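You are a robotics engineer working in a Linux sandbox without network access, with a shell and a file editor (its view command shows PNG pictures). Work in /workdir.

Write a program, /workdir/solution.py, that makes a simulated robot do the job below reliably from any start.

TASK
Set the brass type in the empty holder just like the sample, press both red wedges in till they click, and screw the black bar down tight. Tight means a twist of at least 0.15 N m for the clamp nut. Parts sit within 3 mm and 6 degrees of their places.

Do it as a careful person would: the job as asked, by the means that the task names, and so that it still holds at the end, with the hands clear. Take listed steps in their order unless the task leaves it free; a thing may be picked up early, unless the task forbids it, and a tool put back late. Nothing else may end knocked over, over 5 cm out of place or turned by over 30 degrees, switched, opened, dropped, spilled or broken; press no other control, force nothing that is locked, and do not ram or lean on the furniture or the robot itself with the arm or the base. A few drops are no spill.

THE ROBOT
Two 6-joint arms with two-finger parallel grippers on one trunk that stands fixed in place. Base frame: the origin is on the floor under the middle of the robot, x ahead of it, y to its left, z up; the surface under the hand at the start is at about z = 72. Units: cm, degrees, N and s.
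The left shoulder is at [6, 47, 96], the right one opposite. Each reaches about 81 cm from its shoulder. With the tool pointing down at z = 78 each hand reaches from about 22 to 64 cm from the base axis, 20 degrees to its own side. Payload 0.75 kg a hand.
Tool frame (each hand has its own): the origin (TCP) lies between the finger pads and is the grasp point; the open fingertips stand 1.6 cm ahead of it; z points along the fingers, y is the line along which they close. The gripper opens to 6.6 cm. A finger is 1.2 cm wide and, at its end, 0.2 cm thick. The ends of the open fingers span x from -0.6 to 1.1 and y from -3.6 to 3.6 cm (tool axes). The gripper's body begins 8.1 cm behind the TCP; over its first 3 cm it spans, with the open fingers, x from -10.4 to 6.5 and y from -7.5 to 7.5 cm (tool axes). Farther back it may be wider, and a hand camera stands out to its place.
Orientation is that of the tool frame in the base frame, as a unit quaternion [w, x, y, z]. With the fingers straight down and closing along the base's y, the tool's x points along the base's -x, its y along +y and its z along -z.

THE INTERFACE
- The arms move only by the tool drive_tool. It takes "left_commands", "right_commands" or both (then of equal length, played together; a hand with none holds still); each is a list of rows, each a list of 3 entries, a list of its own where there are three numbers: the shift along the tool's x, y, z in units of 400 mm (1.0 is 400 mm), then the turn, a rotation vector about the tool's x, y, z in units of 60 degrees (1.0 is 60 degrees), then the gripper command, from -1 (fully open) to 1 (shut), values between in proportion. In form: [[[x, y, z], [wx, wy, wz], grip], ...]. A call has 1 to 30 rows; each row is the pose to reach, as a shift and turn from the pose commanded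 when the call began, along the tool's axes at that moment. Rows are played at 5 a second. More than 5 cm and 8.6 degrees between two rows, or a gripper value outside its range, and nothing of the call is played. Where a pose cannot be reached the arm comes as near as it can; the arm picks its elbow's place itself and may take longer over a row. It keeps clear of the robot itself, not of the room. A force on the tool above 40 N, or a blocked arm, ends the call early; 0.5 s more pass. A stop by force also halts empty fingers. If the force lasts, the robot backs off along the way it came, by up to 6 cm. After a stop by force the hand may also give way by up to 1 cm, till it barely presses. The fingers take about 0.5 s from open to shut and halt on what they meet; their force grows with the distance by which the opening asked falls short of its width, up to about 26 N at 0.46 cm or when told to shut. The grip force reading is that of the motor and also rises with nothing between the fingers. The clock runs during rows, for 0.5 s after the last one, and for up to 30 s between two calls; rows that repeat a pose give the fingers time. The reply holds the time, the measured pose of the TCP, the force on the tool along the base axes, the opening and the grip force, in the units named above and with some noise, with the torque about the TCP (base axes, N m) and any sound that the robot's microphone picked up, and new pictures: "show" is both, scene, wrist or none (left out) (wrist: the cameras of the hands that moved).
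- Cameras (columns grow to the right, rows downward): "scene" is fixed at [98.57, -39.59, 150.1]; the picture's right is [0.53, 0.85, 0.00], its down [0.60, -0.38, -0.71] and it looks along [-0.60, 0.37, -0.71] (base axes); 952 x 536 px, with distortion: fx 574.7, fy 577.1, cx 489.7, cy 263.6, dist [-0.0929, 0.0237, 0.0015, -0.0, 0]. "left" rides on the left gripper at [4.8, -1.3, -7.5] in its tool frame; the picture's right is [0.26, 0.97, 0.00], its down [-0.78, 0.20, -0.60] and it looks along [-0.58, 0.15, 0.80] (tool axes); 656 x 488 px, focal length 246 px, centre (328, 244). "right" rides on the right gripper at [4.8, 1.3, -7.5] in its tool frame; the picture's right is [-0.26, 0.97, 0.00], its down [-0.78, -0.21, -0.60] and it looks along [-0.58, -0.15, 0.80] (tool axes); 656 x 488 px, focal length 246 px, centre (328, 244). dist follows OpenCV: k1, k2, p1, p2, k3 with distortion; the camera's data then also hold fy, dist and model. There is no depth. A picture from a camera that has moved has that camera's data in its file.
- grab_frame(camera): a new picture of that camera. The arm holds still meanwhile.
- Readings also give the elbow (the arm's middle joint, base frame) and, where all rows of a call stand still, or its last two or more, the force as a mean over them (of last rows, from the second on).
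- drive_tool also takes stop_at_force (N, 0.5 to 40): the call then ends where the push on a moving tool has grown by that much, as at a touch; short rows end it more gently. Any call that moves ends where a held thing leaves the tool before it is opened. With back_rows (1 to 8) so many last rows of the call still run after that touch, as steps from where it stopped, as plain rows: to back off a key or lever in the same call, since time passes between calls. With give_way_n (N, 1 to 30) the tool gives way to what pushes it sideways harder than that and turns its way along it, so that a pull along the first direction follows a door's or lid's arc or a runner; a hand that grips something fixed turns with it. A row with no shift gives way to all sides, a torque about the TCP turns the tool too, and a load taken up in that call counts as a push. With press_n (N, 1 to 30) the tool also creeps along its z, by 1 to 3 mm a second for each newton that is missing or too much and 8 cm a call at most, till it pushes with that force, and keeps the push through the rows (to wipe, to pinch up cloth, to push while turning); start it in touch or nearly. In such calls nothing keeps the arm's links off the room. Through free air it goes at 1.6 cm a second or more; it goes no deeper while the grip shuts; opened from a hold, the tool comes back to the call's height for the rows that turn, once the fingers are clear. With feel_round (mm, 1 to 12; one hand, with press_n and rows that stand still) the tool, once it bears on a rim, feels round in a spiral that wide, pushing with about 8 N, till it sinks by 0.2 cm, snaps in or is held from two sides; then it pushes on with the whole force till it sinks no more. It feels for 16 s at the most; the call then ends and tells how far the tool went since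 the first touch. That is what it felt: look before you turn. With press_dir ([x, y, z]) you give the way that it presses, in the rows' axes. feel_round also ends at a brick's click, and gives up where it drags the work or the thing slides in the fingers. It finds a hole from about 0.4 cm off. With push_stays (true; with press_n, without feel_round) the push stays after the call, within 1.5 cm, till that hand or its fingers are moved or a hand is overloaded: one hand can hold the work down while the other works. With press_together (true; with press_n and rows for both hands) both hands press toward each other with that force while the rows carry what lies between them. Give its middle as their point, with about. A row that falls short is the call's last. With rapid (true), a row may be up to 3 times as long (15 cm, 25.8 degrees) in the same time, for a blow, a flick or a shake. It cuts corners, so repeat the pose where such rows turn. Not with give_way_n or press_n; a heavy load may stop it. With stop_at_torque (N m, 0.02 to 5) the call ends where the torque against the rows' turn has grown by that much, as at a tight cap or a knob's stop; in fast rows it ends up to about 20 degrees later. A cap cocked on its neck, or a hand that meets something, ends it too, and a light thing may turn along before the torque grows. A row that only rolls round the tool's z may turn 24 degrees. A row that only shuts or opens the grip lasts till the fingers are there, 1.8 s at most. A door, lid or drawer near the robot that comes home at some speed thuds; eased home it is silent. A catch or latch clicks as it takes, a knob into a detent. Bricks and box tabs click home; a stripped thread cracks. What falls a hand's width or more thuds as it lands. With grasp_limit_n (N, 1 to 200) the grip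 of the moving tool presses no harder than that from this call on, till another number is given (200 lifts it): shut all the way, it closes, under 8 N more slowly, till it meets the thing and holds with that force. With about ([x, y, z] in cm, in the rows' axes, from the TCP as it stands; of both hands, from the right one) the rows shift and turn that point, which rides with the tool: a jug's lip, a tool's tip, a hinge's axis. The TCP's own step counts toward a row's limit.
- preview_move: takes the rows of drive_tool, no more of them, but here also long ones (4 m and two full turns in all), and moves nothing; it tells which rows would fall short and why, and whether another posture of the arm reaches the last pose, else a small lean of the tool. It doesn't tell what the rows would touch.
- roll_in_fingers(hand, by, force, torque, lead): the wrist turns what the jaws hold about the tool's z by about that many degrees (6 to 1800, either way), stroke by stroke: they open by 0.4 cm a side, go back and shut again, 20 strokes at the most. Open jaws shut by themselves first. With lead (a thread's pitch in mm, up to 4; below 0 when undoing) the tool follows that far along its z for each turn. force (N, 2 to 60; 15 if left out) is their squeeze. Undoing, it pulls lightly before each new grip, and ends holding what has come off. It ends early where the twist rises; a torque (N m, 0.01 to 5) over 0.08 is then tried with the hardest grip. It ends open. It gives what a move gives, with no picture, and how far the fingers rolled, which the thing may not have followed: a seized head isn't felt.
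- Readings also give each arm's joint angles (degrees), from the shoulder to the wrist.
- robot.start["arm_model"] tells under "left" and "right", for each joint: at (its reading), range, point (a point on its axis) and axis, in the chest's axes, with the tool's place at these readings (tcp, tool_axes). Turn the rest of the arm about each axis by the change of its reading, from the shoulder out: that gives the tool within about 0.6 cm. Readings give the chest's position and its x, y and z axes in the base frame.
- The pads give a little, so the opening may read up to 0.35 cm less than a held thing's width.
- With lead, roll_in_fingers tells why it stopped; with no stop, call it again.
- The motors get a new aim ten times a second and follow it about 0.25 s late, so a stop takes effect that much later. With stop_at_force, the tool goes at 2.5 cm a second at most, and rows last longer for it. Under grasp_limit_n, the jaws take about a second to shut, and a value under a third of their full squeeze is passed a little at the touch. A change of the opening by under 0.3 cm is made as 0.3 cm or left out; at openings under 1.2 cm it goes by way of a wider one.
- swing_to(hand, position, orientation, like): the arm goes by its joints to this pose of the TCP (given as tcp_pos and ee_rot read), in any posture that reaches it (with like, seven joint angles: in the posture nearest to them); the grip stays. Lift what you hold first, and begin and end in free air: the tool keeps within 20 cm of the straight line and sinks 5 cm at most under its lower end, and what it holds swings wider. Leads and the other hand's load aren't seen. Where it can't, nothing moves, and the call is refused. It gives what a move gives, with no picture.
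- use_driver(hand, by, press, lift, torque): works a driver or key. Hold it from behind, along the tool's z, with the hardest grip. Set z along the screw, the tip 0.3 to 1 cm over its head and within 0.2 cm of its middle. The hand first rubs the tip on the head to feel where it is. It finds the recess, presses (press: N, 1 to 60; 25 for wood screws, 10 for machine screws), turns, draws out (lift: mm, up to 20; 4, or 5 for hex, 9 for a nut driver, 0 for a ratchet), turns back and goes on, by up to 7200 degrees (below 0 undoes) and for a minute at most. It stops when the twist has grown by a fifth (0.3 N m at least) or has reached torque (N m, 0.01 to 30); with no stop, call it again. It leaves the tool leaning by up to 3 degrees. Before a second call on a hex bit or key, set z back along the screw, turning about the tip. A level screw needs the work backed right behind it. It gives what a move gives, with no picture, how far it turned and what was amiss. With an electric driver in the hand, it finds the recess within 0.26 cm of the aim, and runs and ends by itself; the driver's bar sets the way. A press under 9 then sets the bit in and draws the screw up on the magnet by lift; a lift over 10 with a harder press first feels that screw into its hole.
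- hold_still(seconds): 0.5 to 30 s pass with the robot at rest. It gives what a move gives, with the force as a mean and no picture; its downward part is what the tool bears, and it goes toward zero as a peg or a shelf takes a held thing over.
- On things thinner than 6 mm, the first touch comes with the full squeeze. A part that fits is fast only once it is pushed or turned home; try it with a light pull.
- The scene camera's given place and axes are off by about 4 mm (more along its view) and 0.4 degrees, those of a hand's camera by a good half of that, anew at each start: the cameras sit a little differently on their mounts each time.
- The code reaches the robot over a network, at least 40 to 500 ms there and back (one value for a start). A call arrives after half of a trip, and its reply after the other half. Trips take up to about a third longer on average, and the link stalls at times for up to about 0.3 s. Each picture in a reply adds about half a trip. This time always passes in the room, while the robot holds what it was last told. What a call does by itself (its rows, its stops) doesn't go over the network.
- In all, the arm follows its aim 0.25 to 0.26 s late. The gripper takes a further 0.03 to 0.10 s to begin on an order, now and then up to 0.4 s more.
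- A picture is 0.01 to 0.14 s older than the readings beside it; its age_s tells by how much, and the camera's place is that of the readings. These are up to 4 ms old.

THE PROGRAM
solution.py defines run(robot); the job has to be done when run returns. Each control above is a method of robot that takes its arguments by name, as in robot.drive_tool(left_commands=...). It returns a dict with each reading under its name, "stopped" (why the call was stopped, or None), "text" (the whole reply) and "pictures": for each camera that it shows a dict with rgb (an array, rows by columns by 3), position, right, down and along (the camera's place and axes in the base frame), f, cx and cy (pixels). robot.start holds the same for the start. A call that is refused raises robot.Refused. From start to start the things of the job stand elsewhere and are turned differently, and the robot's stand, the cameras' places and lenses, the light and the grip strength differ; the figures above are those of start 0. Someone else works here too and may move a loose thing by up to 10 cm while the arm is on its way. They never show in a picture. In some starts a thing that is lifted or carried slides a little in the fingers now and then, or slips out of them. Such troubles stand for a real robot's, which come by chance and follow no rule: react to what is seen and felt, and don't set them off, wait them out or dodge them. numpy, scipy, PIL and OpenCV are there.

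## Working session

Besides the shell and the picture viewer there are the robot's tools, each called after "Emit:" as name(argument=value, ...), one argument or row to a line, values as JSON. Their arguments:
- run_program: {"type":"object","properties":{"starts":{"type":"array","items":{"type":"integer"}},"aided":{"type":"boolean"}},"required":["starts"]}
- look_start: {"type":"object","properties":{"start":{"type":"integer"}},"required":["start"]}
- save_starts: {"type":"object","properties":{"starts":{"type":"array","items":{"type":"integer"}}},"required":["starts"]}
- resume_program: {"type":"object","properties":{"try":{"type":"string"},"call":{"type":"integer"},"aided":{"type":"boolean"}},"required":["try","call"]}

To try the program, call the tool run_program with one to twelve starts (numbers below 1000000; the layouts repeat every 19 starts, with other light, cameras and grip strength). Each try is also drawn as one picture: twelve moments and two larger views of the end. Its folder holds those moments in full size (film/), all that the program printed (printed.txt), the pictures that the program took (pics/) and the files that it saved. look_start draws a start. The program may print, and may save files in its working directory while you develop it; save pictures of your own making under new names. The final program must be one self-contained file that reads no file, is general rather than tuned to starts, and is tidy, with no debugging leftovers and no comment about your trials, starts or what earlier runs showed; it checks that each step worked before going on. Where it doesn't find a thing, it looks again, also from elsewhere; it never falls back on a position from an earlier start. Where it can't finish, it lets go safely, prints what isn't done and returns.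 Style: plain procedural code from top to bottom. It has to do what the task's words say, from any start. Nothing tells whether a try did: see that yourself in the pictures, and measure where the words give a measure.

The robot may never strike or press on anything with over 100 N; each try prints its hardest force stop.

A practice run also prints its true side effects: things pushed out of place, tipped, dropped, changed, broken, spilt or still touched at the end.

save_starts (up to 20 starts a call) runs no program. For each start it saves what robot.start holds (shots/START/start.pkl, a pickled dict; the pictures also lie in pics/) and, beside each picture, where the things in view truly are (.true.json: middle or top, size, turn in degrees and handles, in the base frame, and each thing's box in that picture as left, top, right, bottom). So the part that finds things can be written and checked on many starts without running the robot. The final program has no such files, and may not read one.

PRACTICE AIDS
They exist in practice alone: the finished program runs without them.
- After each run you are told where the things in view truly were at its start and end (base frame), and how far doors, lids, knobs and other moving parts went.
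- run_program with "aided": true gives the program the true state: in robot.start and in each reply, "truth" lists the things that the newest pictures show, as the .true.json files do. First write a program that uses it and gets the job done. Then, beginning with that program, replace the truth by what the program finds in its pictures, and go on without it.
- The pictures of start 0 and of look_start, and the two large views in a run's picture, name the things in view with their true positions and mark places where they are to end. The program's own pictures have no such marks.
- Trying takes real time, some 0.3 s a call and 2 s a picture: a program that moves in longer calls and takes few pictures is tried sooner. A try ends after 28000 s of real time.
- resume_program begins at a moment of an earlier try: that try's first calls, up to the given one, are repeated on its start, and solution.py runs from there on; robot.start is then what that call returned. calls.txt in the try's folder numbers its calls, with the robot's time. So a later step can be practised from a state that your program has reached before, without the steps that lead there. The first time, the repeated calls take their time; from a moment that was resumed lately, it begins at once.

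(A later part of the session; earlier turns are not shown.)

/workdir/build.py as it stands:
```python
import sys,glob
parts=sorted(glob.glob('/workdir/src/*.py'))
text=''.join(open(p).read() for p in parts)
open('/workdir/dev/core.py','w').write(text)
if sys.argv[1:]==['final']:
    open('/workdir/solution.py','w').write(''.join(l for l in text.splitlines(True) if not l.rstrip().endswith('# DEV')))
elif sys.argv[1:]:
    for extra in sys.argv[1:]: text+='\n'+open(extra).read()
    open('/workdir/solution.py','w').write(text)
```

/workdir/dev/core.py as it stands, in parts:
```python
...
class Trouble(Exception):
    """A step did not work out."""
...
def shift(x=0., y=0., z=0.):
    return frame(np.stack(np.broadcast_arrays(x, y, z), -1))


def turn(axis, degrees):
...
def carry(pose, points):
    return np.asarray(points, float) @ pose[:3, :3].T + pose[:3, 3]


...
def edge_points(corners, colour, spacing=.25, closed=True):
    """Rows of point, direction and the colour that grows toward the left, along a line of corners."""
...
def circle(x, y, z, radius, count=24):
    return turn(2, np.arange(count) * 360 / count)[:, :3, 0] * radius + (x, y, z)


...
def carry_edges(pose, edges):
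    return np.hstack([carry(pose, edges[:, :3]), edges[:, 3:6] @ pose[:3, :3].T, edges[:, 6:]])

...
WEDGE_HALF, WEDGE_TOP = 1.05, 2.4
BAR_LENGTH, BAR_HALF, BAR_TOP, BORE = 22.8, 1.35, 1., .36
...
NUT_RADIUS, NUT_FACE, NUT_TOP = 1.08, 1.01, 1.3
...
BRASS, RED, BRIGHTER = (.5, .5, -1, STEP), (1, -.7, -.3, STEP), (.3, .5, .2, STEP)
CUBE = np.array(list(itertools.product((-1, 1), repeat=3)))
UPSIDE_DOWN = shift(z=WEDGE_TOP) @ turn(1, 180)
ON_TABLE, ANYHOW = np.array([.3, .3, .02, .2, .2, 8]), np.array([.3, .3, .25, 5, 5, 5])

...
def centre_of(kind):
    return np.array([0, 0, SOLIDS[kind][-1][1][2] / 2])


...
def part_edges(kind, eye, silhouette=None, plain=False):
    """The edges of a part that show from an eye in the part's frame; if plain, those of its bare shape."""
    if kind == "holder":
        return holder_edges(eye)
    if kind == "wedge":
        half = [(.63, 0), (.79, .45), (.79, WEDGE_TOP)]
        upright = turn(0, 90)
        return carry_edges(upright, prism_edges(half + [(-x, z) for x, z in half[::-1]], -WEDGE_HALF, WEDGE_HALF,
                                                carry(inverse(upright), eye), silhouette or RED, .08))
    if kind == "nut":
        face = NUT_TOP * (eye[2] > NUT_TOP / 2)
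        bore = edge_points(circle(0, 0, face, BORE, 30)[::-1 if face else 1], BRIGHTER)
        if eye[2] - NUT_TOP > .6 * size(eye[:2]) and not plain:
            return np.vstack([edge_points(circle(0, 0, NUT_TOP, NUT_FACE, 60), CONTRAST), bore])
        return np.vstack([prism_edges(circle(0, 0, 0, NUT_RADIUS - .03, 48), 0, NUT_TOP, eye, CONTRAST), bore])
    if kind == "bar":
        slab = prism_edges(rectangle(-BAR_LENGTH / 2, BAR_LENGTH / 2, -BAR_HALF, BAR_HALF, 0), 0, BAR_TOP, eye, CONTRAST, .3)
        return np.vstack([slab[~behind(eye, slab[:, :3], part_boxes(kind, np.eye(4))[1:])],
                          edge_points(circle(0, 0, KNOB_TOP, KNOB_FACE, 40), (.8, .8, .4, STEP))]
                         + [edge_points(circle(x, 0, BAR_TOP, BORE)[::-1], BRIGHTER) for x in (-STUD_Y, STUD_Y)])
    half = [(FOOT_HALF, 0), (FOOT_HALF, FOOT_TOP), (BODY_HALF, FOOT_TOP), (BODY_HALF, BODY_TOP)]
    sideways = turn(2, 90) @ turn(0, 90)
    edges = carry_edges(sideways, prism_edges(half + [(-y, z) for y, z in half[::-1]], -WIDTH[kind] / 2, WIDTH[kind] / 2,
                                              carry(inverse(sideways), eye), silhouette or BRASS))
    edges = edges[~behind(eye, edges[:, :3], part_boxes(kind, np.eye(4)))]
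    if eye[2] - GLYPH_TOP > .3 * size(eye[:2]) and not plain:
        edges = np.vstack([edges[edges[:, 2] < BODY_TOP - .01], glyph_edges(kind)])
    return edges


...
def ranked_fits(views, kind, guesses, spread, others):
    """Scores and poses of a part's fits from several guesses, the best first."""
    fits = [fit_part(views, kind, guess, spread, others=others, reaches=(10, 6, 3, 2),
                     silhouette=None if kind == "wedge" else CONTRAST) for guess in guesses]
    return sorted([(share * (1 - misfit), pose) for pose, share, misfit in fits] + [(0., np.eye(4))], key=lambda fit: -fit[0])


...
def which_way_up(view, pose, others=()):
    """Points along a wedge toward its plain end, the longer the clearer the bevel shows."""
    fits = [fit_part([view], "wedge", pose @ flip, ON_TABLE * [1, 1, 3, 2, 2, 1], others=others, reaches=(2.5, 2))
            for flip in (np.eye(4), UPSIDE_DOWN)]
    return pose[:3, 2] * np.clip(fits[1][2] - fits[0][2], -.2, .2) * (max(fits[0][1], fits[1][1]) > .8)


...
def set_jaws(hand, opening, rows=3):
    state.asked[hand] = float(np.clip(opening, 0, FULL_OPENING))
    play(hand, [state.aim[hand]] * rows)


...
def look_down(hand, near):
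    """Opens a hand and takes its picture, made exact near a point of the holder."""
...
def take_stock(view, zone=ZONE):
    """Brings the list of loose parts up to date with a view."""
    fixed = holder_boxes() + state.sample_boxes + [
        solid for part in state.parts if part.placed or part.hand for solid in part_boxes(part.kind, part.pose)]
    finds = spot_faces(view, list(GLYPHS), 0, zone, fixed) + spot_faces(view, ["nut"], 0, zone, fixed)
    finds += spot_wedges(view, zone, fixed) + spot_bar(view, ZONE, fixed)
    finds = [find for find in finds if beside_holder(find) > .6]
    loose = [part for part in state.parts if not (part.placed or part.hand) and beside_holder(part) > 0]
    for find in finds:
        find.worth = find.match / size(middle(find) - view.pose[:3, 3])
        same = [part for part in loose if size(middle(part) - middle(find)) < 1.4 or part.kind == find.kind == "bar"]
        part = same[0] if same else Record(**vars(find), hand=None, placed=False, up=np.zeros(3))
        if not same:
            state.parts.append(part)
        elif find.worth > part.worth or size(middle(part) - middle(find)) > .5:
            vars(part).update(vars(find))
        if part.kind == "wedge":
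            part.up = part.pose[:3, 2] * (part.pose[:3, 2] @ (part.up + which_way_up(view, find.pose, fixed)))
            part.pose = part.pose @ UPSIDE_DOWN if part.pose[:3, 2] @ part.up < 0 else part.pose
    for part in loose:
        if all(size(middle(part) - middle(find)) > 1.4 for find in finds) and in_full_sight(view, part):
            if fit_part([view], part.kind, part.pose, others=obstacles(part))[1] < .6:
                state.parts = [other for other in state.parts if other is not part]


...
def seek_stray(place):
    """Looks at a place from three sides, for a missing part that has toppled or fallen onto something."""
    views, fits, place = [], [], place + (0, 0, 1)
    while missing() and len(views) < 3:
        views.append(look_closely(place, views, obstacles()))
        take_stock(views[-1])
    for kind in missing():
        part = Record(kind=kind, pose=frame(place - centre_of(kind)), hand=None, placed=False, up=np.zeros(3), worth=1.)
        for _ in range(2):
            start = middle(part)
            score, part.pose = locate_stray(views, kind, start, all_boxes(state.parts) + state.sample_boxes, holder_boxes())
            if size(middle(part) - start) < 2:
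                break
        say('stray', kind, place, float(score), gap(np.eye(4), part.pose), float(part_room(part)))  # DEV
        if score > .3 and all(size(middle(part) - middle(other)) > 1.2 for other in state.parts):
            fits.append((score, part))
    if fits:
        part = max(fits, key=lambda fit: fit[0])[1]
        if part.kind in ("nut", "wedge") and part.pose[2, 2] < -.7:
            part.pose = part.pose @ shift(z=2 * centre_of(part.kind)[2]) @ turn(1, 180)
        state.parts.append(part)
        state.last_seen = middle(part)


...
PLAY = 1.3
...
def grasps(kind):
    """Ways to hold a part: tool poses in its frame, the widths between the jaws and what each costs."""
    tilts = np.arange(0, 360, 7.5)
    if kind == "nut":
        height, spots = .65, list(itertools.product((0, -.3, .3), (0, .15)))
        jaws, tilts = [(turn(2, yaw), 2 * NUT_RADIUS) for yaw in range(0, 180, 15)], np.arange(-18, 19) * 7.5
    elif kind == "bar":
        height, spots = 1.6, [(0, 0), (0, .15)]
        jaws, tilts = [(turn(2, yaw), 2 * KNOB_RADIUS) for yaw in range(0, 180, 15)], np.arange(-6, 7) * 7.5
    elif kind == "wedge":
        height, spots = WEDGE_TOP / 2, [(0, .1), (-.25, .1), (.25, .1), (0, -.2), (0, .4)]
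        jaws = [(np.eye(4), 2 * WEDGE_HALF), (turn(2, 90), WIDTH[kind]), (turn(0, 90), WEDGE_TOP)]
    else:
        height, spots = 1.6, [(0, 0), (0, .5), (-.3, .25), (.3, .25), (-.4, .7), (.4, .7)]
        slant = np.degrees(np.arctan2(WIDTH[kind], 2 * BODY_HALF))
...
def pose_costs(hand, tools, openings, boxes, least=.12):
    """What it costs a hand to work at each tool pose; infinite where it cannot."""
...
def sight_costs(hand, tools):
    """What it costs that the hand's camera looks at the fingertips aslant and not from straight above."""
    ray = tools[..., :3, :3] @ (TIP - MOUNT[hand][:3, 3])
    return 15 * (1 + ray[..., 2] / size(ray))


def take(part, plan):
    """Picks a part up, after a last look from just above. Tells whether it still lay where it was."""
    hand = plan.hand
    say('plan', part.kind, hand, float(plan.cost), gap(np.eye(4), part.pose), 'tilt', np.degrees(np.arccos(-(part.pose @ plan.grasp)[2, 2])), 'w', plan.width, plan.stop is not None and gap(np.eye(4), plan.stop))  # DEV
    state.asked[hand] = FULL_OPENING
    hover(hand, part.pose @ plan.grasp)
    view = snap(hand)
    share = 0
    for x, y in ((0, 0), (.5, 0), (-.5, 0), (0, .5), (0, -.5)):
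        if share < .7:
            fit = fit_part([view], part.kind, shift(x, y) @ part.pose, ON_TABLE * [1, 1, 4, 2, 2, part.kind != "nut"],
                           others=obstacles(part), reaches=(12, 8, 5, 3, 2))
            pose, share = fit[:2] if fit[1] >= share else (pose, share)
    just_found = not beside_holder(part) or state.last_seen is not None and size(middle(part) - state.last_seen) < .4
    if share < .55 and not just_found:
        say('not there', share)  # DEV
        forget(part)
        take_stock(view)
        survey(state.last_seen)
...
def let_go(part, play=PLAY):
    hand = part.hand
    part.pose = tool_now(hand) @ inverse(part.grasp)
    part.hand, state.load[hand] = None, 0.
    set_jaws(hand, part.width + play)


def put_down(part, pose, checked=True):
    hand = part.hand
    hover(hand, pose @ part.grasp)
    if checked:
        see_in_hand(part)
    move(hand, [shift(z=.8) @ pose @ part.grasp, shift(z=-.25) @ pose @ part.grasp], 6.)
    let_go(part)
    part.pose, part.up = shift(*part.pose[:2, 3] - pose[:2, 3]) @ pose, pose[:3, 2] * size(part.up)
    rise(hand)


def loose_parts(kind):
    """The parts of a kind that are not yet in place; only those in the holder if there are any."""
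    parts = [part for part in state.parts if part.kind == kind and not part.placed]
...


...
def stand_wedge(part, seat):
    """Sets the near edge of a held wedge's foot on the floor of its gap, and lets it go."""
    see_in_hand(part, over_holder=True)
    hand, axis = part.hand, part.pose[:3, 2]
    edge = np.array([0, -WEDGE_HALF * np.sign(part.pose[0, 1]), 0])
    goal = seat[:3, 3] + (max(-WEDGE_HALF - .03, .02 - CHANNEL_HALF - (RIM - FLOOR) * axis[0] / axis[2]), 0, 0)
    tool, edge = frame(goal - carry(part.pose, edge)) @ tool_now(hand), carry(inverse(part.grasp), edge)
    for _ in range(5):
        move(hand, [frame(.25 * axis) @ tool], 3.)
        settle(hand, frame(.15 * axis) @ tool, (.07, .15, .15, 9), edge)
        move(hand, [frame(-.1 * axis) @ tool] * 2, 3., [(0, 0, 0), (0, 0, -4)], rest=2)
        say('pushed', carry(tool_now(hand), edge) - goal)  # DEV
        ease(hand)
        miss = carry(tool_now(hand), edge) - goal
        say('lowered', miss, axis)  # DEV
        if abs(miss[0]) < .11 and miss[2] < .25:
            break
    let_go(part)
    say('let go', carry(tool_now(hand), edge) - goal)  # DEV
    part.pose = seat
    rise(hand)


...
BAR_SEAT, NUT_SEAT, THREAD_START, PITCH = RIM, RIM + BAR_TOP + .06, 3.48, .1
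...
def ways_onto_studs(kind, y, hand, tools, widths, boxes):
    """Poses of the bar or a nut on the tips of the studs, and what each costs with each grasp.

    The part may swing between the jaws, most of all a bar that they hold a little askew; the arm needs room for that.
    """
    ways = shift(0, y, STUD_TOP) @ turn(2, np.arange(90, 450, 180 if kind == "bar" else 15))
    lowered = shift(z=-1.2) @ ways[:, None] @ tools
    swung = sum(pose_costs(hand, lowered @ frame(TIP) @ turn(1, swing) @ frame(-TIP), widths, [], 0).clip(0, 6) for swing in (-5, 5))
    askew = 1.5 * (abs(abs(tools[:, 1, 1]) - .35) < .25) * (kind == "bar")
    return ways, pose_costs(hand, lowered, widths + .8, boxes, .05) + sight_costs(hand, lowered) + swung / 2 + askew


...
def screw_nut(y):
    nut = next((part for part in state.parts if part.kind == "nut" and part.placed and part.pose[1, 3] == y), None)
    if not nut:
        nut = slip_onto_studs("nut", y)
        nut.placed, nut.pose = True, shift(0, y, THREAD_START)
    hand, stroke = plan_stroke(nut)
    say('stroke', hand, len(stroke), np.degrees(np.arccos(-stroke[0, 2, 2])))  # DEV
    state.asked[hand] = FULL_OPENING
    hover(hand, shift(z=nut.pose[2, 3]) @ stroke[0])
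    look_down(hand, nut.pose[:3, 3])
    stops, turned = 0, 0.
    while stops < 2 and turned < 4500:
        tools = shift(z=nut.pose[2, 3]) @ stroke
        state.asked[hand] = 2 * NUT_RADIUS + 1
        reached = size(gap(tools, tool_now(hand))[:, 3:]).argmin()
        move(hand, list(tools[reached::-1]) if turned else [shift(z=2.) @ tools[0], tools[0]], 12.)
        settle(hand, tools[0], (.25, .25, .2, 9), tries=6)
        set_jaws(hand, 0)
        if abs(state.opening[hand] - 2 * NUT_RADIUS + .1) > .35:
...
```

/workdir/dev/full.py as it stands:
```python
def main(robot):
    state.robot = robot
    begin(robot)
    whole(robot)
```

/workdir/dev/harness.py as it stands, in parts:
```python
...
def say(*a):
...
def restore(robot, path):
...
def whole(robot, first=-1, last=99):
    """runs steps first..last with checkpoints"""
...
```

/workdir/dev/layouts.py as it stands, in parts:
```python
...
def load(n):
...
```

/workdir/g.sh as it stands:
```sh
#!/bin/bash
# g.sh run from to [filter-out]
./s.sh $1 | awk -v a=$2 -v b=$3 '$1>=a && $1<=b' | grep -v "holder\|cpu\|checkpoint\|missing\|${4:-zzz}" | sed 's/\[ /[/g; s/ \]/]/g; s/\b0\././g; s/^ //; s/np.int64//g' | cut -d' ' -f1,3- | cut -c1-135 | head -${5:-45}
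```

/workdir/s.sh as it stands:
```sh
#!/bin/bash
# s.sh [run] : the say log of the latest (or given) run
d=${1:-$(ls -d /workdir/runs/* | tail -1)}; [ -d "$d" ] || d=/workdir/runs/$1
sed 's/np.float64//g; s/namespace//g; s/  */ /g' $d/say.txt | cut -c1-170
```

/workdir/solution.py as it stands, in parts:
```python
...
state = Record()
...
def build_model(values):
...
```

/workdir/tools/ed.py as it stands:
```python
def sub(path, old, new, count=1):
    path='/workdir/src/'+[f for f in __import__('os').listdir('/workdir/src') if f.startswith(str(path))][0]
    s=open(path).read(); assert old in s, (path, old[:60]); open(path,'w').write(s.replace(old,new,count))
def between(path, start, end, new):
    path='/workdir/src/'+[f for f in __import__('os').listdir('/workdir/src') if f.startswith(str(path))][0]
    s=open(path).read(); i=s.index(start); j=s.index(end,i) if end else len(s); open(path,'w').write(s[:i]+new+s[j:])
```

```bash
cd /workdir/tools && cat > e_1.py <<'EOF'
from ed import *
sub(80, """            break
    let_go(part)
    say('let go'""", """            break
    for opening in np.arange(0, PLAY, .3):
        set_jaws(hand, part.width + opening, 2)
    let_go(part)
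    say('let go'""")
sub(80, '''"""Sets the near edge of a held wedge's foot on the floor of its gap, and lets it go."""''', '''"""Sets the near edge of a held wedge's foot on the floor of its gap, and lets it go little by little."""''')
sub(90, """    return ways, pose_costs(hand, lowered, widths + .8, boxes, .05) + sight_costs(hand, lowered) + swung / 2 + askew
""", """    turning = 1.5 * (1 - ways[:, :3, 0] @ loose_parts(kind)[0].pose[:3, 0])[:, None] * (kind == "bar")
    return ways, pose_costs(hand, lowered, widths + .8, boxes, .05) + sight_costs(hand, lowered) + swung / 2 + askew + turning
""")
sub(50, "UPSIDE_DOWN = shift(z=WEDGE_TOP) @ turn(1, 180)\n", """UPSIDE_DOWN = {"wedge": shift(z=WEDGE_TOP) @ turn(1, 180), "nut": shift(z=NUT_TOP) @ turn(1, 180)}\n""")
sub(50, """    if kind == "nut":
        face = NUT_TOP * (eye[2] > NUT_TOP / 2)
        bore = edge_points(circle(0, 0, face, BORE, 30)[::-1 if face else 1], BRIGHTER)
""", """    if kind == "nut":
        if eye[2] < NUT_TOP / 2:
            return carry_edges(UPSIDE_DOWN[kind], part_edges(kind, carry(UPSIDE_DOWN[kind], eye), silhouette, plain))
        bore = edge_points(circle(0, 0, NUT_TOP, BORE, 30)[::-1], BRIGHTER)
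""")
sub(50, "for flip in (np.eye(4), UPSIDE_DOWN)]", """for flip in (np.eye(4), UPSIDE_DOWN["wedge"])]""")
sub(60, "part.pose @ UPSIDE_DOWN if", """part.pose @ UPSIDE_DOWN["wedge"] if""")
sub(60, """        if part.kind in ("nut", "wedge") and part.pose[2, 2] < -.7:
            part.pose = part.pose @ shift(z=2 * centre_of(part.kind)[2]) @ turn(1, 180)""", """        if part.kind in UPSIDE_DOWN and part.pose[2, 2] < -.7:
            part.pose = part.pose @ UPSIDE_DOWN[part.kind]""")
sub(80, "for flip in (np.eye(4), UPSIDE_DOWN)\n", """for flip in (np.eye(4), UPSIDE_DOWN["wedge"])\n""")
sub(70, """        jaws, tilts = [(turn(2, yaw), 2 * NUT_RADIUS) for yaw in range(0, 180, 15)], np.arange(-18, 19) * 7.5
""", """        jaws = [(turn(2, yaw), 2 * NUT_RADIUS) for yaw in range(0, 180, 15)]
""")
sub(70, """    share = 0
    for x, y in""", """    share, round_from_above = 0, part.kind == "nut" and abs(part.pose[2, 2]) > .7
    for x, y in""")
sub(70, """[1, 1, 4, 2, 2, part.kind != "nut"]""", """[1, 1, 4, 2, 2, not round_from_above]""")
sub(90, """    look_down(hand, nut.pose[:3, 3])
    stops, turned""", """    view = look_down(hand, nut.pose[:3, 3])
    if nut.pose[2, 3] == THREAD_START:
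        heights = [shift(0, y, z) for z in (NUT_SEAT, THREAD_START)]
        score, pose = ranked_fits([view], "nut", heights, (.04, .04, .1, .5, .5, 0), ())[0]
        say('nut height', score, pose[2, 3])  # DEV
        if score > .3 and pose[2, 3] < NUT_SEAT + .25:
            nut.placed, nut.pose = False, heights[0] @ UPSIDE_DOWN["nut"]
            raise Trouble("the nut is upside down, and does not take the thread")
    stops, turned""")
EOF
python e_1.py && cd .. && grep -n "UPSIDE_DOWN" src/* | wc -l; cat src/10* | head -90; tail -30 runs/053_start1023/say.txt | cut -c1-150
```

```text
8
"""Sets the brass type like the sample, wedges both rows and screws the bar down.

Lengths are in cm and angles in degrees. Poses are 4 x 4 matrices in the holder's frame: its origin
lies on the table under the holder's middle, y runs along the channels toward the wedges, z is up.
"""
import functools
import itertools
from collections import Counter
from types import SimpleNamespace as Record

import cv2
import numpy as np
from scipy.spatial.transform import Rotation

state = Record()


class Trouble(Exception):
    """A step did not work out."""


class Lost(Trouble):
    """A part is nowhere to be seen, so that trying again is of no use."""


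# ---------------------------------------------------------------- poses

def frame(place=(0, 0, 0), axes=np.eye(3)):
    place, axes = np.asarray(place, float), np.asarray(axes, float)
    pose = np.zeros(np.broadcast_shapes(place.shape[:-1], axes.shape[:-2]) + (4, 4))
    pose[..., :3, :3], pose[..., :3, 3], pose[..., 3, 3] = axes, place, 1
    return pose


def shift(x=0., y=0., z=0.):
    return frame(np.stack(np.broadcast_arrays(x, y, z), -1))


def turn(axis, degrees):
    angle = np.radians(degrees)
    pose = np.zeros(np.shape(angle) + (4, 4))
    i, j = (axis + 1) % 3, (axis + 2) % 3
    pose[..., axis, axis] = pose[..., 3, 3] = 1
    pose[..., i, i] = pose[..., j, j] = np.cos(angle)
    pose[..., j, i] = np.sin(angle)
    pose[..., i, j] = -np.sin(angle)
    return pose


def inverse(pose):
    axes = np.swapaxes(pose[..., :3, :3], -1, -2)
    return frame(-(axes @ pose[..., :3, 3:])[..., 0], axes)


def carry(pose, points):
    return np.asarray(points, float) @ pose[:3, :3].T + pose[:3, 3]


def nudged(pose, step):
    """The pose shifted by step[:3] and turned about its own origin by step[3:], in fixed axes."""
    step = np.array(step, float)
    axes = Rotation.from_rotvec(step[..., 3:], degrees=True).as_matrix() @ pose[..., :3, :3]
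    return frame(pose[..., :3, 3] + step[..., :3], axes)


def gap(start, end):
    """The step that nudges start into end."""
    axes = end[..., :3, :3] @ np.swapaxes(start[..., :3, :3], -1, -2)
    return np.concatenate([end[..., :3, 3] - start[..., :3, 3],
                           Rotation.from_matrix(axes).as_rotvec(degrees=True)], -1)


def size(vector):
    return np.linalg.norm(vector, axis=-1)


def unit(vector):
    return vector / (size(vector)[..., None] + 1e-9)


def slopes(function, count):
    """A function's value at zero and its derivatives there, along a new last axis."""
    value = function(np.zeros(count))
    return value, np.stack([(function(1e-4 * way) - value) / 1e-4 for way in np.eye(count)], -1)

1747 3771.5 settled 0 [-0.07  0.21 -0.02 -0.31]
1749 3776.7 turned 105.0 3045.0 True 2.07 [-0.06 10.21  3.39] [ 0.01 -0.02  0.05]
1752 3783.2 settled 1 [ 0.02  0.18 -0.07 -0.24]
1754 3788.4 turned 105.0 3150.0 True 2.07 [-0.05 10.16  3.41] [ 0.01 -0.04  0.04]
1757 3794.3 settled 1 [ 0.02  0.12  0.   -0.18]
1759 3799.5 turned 105.0 3255.0 True 2.06 [-0.05 10.22  3.38] [-0.01 -0.04  0.07]
1761 3804.5 settled 0 [ 0.03  0.17 -0.03 -0.16]
1763 3809.6 turned 105.0 3360.0 True 2.07 [-0.09 10.14  3.39] [ 0.   -0.05  0.03]
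1766 3815.6 settled 1 [ 0.08  0.22 -0.08 -0.02]
1768 3820.8 turned 105.0 3465.0 True 2.04 [-0.05 10.13  3.51] [-0.05 -0.05  0.04]
1771 3826.9 settled 1 [ 0.02  0.17 -0.1  -0.01]
1773 3832.1 turned 105.0 3570.0 True 2.07 [-0.05 10.18  3.4 ] [-0.05 -0.06  0.04]
1776 3838.2 settled 1 [-0.03  0.2  -0.14 -0.24]
1778 3843.4 turned 105.0 3675.0 True 2.02 [-0.07 10.2   3.31] [ 0.   -0.04  0.06]
1780 3848.3 settled 0 [ 0.04  0.24 -0.08 -0.11]
1782 3853.5 turned 105.0 3780.0 True 2.07 [-0.05 10.16  3.37] [ 0.02 -0.04  0.06]
1785 3859.4 settled 1 [-0.03  0.11 -0.02 -0.1 ]
1787 3864.7 turned 105.0 3885.0 True 2.06 [-0.05 10.19  3.39] [ 0.   -0.06  0.03]
1790 3870.8 settled 1 [-0.09  0.21 -0.08  0.09]
1792 3875.9 turned 105.0 3990.0 True 2.06 [-0.07 10.3   3.34] [ 0.   -0.02  0.08]
1794 3880.9 settled 0 [-0.02  0.25 -0.02 -0.13]
1796 3886.1 turned 105.0 4095.0 True 2.07 [-0.04 10.21  3.41] [ 0.01 -0.06  0.06]
1798 3891.0 settled 0 [-0.04  0.2  -0.07 -0.24]
1800 3896.2 turned 105.0 4200.0 True 2.04 [-0.04 10.2   3.34] [-0.02 -0.04  0.04]
1803 3902.4 settled 1 [-0.01  0.2  -0.04 -0.16]
1805 3907.5 turned 105.0 4305.0 True 2.07 [-0.04 10.25  3.36] [ 0.   -0.04  0.05]
1807 3912.3 settled 0 [ 0.06  0.25 -0.04  0.04]
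1809 3917.5 turned 105.0 4410.0 True 2.06 [-0.04 10.1   3.46] [-0.02 -0.05  0.08]
1811 3920.0 TROUBLE the nut is not down tight
1811 3920.0 checkpoint end
```

```bash
cd /workdir && cat dev/e20.py; ./g.sh 053_start1023 640 690 settled 40
```

```text
def wedge_truth(tag):
    r = state.robot.r.grab_frame(camera='scene')
    t = min((t for t in r['truth'] if 'wedge' in t['name']), key=lambda t: -t['centre'][2])
    print(tag, t['centre'], t['yaw'], t['tilt'], t['foot_top_z'], carry(tool_now('left'), TIP).round(2), state.opening['left'])
def resume_state(robot, run, cpname, n):
    restore(robot, '/workdir/runs/%s/cp_%s.pkl' % (run, cpname))
    L, _ = pickle.load(open('/workdir/runs/%s/log.pkl' % run, 'rb'))
    e = [e for e in L if e['n'] == n][0]
    state.values = e['values']; state.model = build_model(state.values); state.aim = dict(e['aim']); state.load = dict(e['load']); state.asked = dict(e['asked'])
def tr():
    r = state.robot.r.grab_frame(camera='scene')
    t = min((t for t in r['truth'] if 'wedge' in t['name']), key=lambda t: -t['centre'][2])
    return '%s y%d t%d e%.2f' % (t['centre'], t['yaw'], t['tilt'], t['centre'][0] - 1.594 * np.sin(np.radians(41.2 - t['tilt'])) - 58.99)
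def lower(part, seat, y):
    see_in_hand(part, over_holder=True)
    hand, axis = part.hand, part.pose[:3, 2]
    edge = np.array([0, -WEDGE_HALF * np.sign(part.pose[0, 1]), 0])
    goal = seat[:3, 3] + (max(-WEDGE_HALF - .03, .02 - CHANNEL_HALF - (RIM - FLOOR) * axis[0] / axis[2]), y, 0)
    tool, edge = frame(goal - carry(part.pose, edge)) @ tool_now(hand), carry(inverse(part.grasp), edge)
    for k in range(5):
        move(hand, [frame(.25 * axis) @ tool], 3.)
        settle(hand, frame(.15 * axis) @ tool, (.07, .15, .15, 9), edge)
        move(hand, [frame(-.1 * axis) @ tool] * 2, 3., [(0, 0, 0), (0, 10 * y, -4)], rest=2)
        ease(hand)
        miss = carry(tool_now(hand), edge) - goal
        if abs(miss[0]) < .11 and miss[2] < .25:
            break
    return miss + (0, y, 0), gap(seat, part.pose)[3:].round()
def main(robot):
    resume_state(robot, '053_start1020', 's13', 449)
    hand = 'left'
    for s in state.slots: s.part.pose[1, 3] = s.y
    part = min((p for p in state.parts if p.kind == 'wedge'), key=lambda p: -p.pose[1, 3] * 0 + size(p.pose[:2, 3] - (-12.4, 4.1)))
    seat = shift(ROW_X, WEDGE_Y, FLOOR) @ turn(2, 90)
    part.hand, part.width = hand, 2.1
    part.grasp = inverse(shift(ROW_X - 1.1, WEDGE_Y, FLOOR) @ turn(1, -24) @ shift(WEDGE_HALF) @ turn(2, 90)) @ tool_now(hand)
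    home = shift(-12, 12, -1.2) @ tool_now(hand)
    rise(hand); hover(hand, home)
    def tr():
        r = state.robot.r.grab_frame(camera='scene')
        t = min((t for t in r['truth'] if 'wedge' in t['name']), key=lambda t: -t['centre'][1])
        return '%s y%d t%d e%.2f' % (t['centre'], t['yaw'], t['tilt'], t['centre'][0] - 1.594 * np.sin(np.radians(41.2 - t['tilt'])) - 47) + str(carry(tool_now(hand), TIP).round(2))
    for k in range(6):
        move(hand, [shift(z=.8) @ home], 3.)
        move(hand, [shift(z=-.1) @ home] * 2, 3., [(0, 0, 0), (0, 0, -4)], rest=2); ease(hand)
        a = tr()
        set_jaws(hand, 2.7 if k < 5 else 3.4, 2)
        print(a, '>', tr())
        if k < 5: set_jaws(hand, 0, 4)
642 turned 97.5 2047.5 True 2.06 [.1 -10.25 3.57] [.03 -.03 .09]
649 turned 45.0 2145.0 False 2.04 [.09 -10.15 3.55] [.04 .04 .04]
657 turned 15.0 2190.0 False 2.04 [. -10.18 3.46] [-.07 . .]
659 STEP 17 screwing a nut down
659 plan nut right 6.01 [-4.97 -27.81 . -.01 -. .] tilt 7.5 w 2.16 [-13. -1. . -. -. -90.]
666 TROUBLE stopped in row 6 (right hand): the held thing left the tool; the commanded pose is now the measured one
670 plan nut right 6.23 [-6.08 -30.76 . -.01 -. -.] tilt 7.5 w 2.16 [-13. -1. . -. -. -165.]
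677 in hand nut .37 2.07 [.07 .05 -.11 .03 -.17 .01]
680 plan nut left 1.76 [-13. -.98 . -. -. -165.] tilt 22.5 w 2.16 False
688 in hand nut .54 2.06 [.02 .04 .3 -.02 -.01 -.01]
688 way 8 [. 10.2 4.5 -. -. -150.] .94
688 first [. 10.2 4.5] askew .0 [-33.62 55.62 55.11 -11.03 49.54 -146.19]
```

```bash
cd /workdir && cat > dev/e21.py <<'EOF'
def resume_state(robot, run, cpname, n):
    restore(robot, '/workdir/runs/%s/cp_%s.pkl' % (run, cpname))
    L, _ = pickle.load(open('/workdir/runs/%s/log.pkl' % run, 'rb'))
    e = [e for e in L if e['n'] == n][0]
    state.values = e['values']; state.model = build_model(state.values); state.aim = dict(e['aim']); state.load = dict(e['load']); state.asked = dict(e['asked'])
def main(robot):
    resume_state(robot, '053_start1023', 's17', 670)
    nut = [p for p in state.parts if p.kind == 'nut' and not p.placed][0]
    nut.pose = shift(-6.08, -30.76)
    whole(robot, 17)
EOF
python build.py dev/harness.py dev/e21.py && python -c "import ast;ast.parse(open('solution.py').read())"
```

```text
(no output)
```

Emit:
resume_program(
  try="053_start1023",
  call=670,
)

```text
start 1023: the program ran to its end; ended at 1780 s after 201 calls; force stops 0; side effects: none; picture: runs/064_start1023/film.png
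truly, at the start (base frame, cm): letter k type middle [48.2, 39.4, 73.6], turned -73.0 degrees; letter e type middle [61.2, -15.9, 73.6], turned -166.0 degrees; letter e type middle [54.7, 28.4, 73.6], turned -100.0 degrees; letter p type middle [52.1, 33.3, 73.6], turned -15.0 degrees; letter s type middle [57.1, 37.9, 73.6], turned -11.0 degrees; flower type middle [58.9, 20.9, 73.6], turned 153.0 degrees; letter w type middle [50.1, 28.4, 73.6], turned -84.0 degrees; letter a type middle [49.5, 5.7, 73.6], turned -6.0 degrees; letter r type middle [50.9, -4.3, 73.6], turned -164.0 degrees; letter m type middle [45.8, 11.8, 73.6], turned 54.0 degrees; flower type middle [43.9, 2.7, 73.6], turned 150.0 degrees; clamp bar middle [47.8, -27.5, 73.2], turned -89.0 degrees; red wedge middle [53.0, -18.9, 72.8], turned -17.0 degrees; clamp nut middle [52.6, -28.7, 72.7], turned -107.0 degrees; red wedge middle [44.5, -11.8, 72.8], turned -34.0 degrees; clamp nut middle [49.4, -11.9, 72.7], turned -153.0 degrees
truly, at the end (base frame, cm): letter k type middle [60.0, -6.9, 74.8], turned -90.0 degrees; letter e type middle [60.0, -4.9, 74.9], turned -90.0 degrees; letter e type middle [60.1, -3.1, 74.9], turned -90.0 degrees; letter p type middle [60.1, -1.3, 74.8], turned -90.0 degrees; letter s type middle [60.1, 0.7, 74.8], turned -90.0 degrees; flower type middle [60.1, 2.9, 74.8], turned 90.0 degrees; letter w type middle [55.0, -6.6, 74.9], turned -90.0 degrees; letter a type middle [55.0, -4.1, 74.8], turned -90.0 degrees; letter r type middle [55.0, -1.8, 74.8], turned -90.0 degrees; letter m type middle [54.9, 0.5, 74.8], turned -90.0 degrees; flower type middle [54.9, 2.9, 74.8], turned 90.0 degrees; clamp bar middle [57.5, -1.0, 75.1], turned -90.0 degrees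; red wedge middle [55.0, 5.1, 74.4], turned 90.0 degrees; clamp nut middle [57.5, 9.2, 75.5], turned 101.0 degrees; red wedge middle [60.0, 5.1, 74.4], turned 91.0 degrees; clamp nut middle [57.5, -11.2, 75.5], turned -157.0 degrees
clock 1779.5
```

```bash
cd /workdir && ./g.sh 064_start1023 0 400 "settled\|turned" 60; ./g.sh 064_start1023 0 400 settled 400 | tail -5
```

```text
0 STEP 17 screwing a nut down
0 plan nut right 6.23 [-6.08 -30.76 . . . .] tilt 7.5 w 2.16 [-13. -1. . -. -. -165.]
7 in hand nut .43 2.07 [.04 .03 -.11 .01 -.04 .01]
10 plan nut left 1.76 [-12.96 -.96 . -. -. -165.] tilt 22.5 w 2.16 False
18 in hand nut .49 2.07 [.04 .03 .3 -.02 -.03 -.01]
18 way 8 [. 10.2 4.5 -. -. -150.] .94
18 first [. 10.2 4.5] askew .04 [-33.65 55.62 55.19 -11.04 49.44 -146.24]
29 in hand nut .59 2.06 [.04 .02 -.09 -.01 .05 -.]
29 holes [-.01 .05 -.45]
33 stroke left 15 30.0
35 nut height .62 2.87
35 TROUBLE the nut is upside down, and does not take the thread
37 plan nut left 14.12 [. 10.2 4.18 . 180. .] tilt 37.5 w 2.16 [-13. -.35 1.08 90. . .]
44 in hand nut .46 2.07 [.03 -.01 -.06 -. .11 -.]
47 plan nut right 7.92 [-12.91 -.29 1.08 90. . .] tilt 52.5 w 2.16 [-13. -1. . . . 180.]
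57 in hand nut .9 2.04 [.01 .01 -.05 .01 .13 .01]
60 plan nut left 1.76 [-13.01 -1.03 . . . 180.] tilt 22.5 w 2.16 False
68 in hand nut .72 2.07 [-.02 .04 .24 -.03 .03 -.01]
68 way 7 [. 10.2 4.5 -. -. -165.] .94
68 first [. 10.2 4.5] askew 15.02 [-33.64 55.61 55.24 -11.03 49.43 -146.21]
80 in hand nut .78 2.07 [.06 .02 -.13 -.01 .12 -.]
80 holes [.06 -.09 -.32]
91 in hand nut .89 2.07 [.05 .02 -.04 . .09 .]
91 holes [. .07 -.6]
95 stroke left 15 30.0
97 nut height .75 3.46
175 turned 105.0 1785.0 True 2.04 [-.02 10.11 3.59] [. -.21 .07]
179 turned 105.0 1890.0 True 2.07 [.01 10.19 3.59] [-.01 -.17 .02]
183 turned 105.0 1995.0 True 2.04 [-.02 10.15 3.6] [.01 -.17 .06]
189 turned 60.0 2100.0 False 2.07 [.05 10.17 3.52] [-.05 .07 -.01]
195 turned 1.0 2160.0 False 2.07 [-.03 10.21 3.56] [.07 .05 .04]
```

```bash
cd /workdir && python build.py dev/harness.py dev/full.py && cp -r src /tmp/src_065
```

```text
(no output)
```

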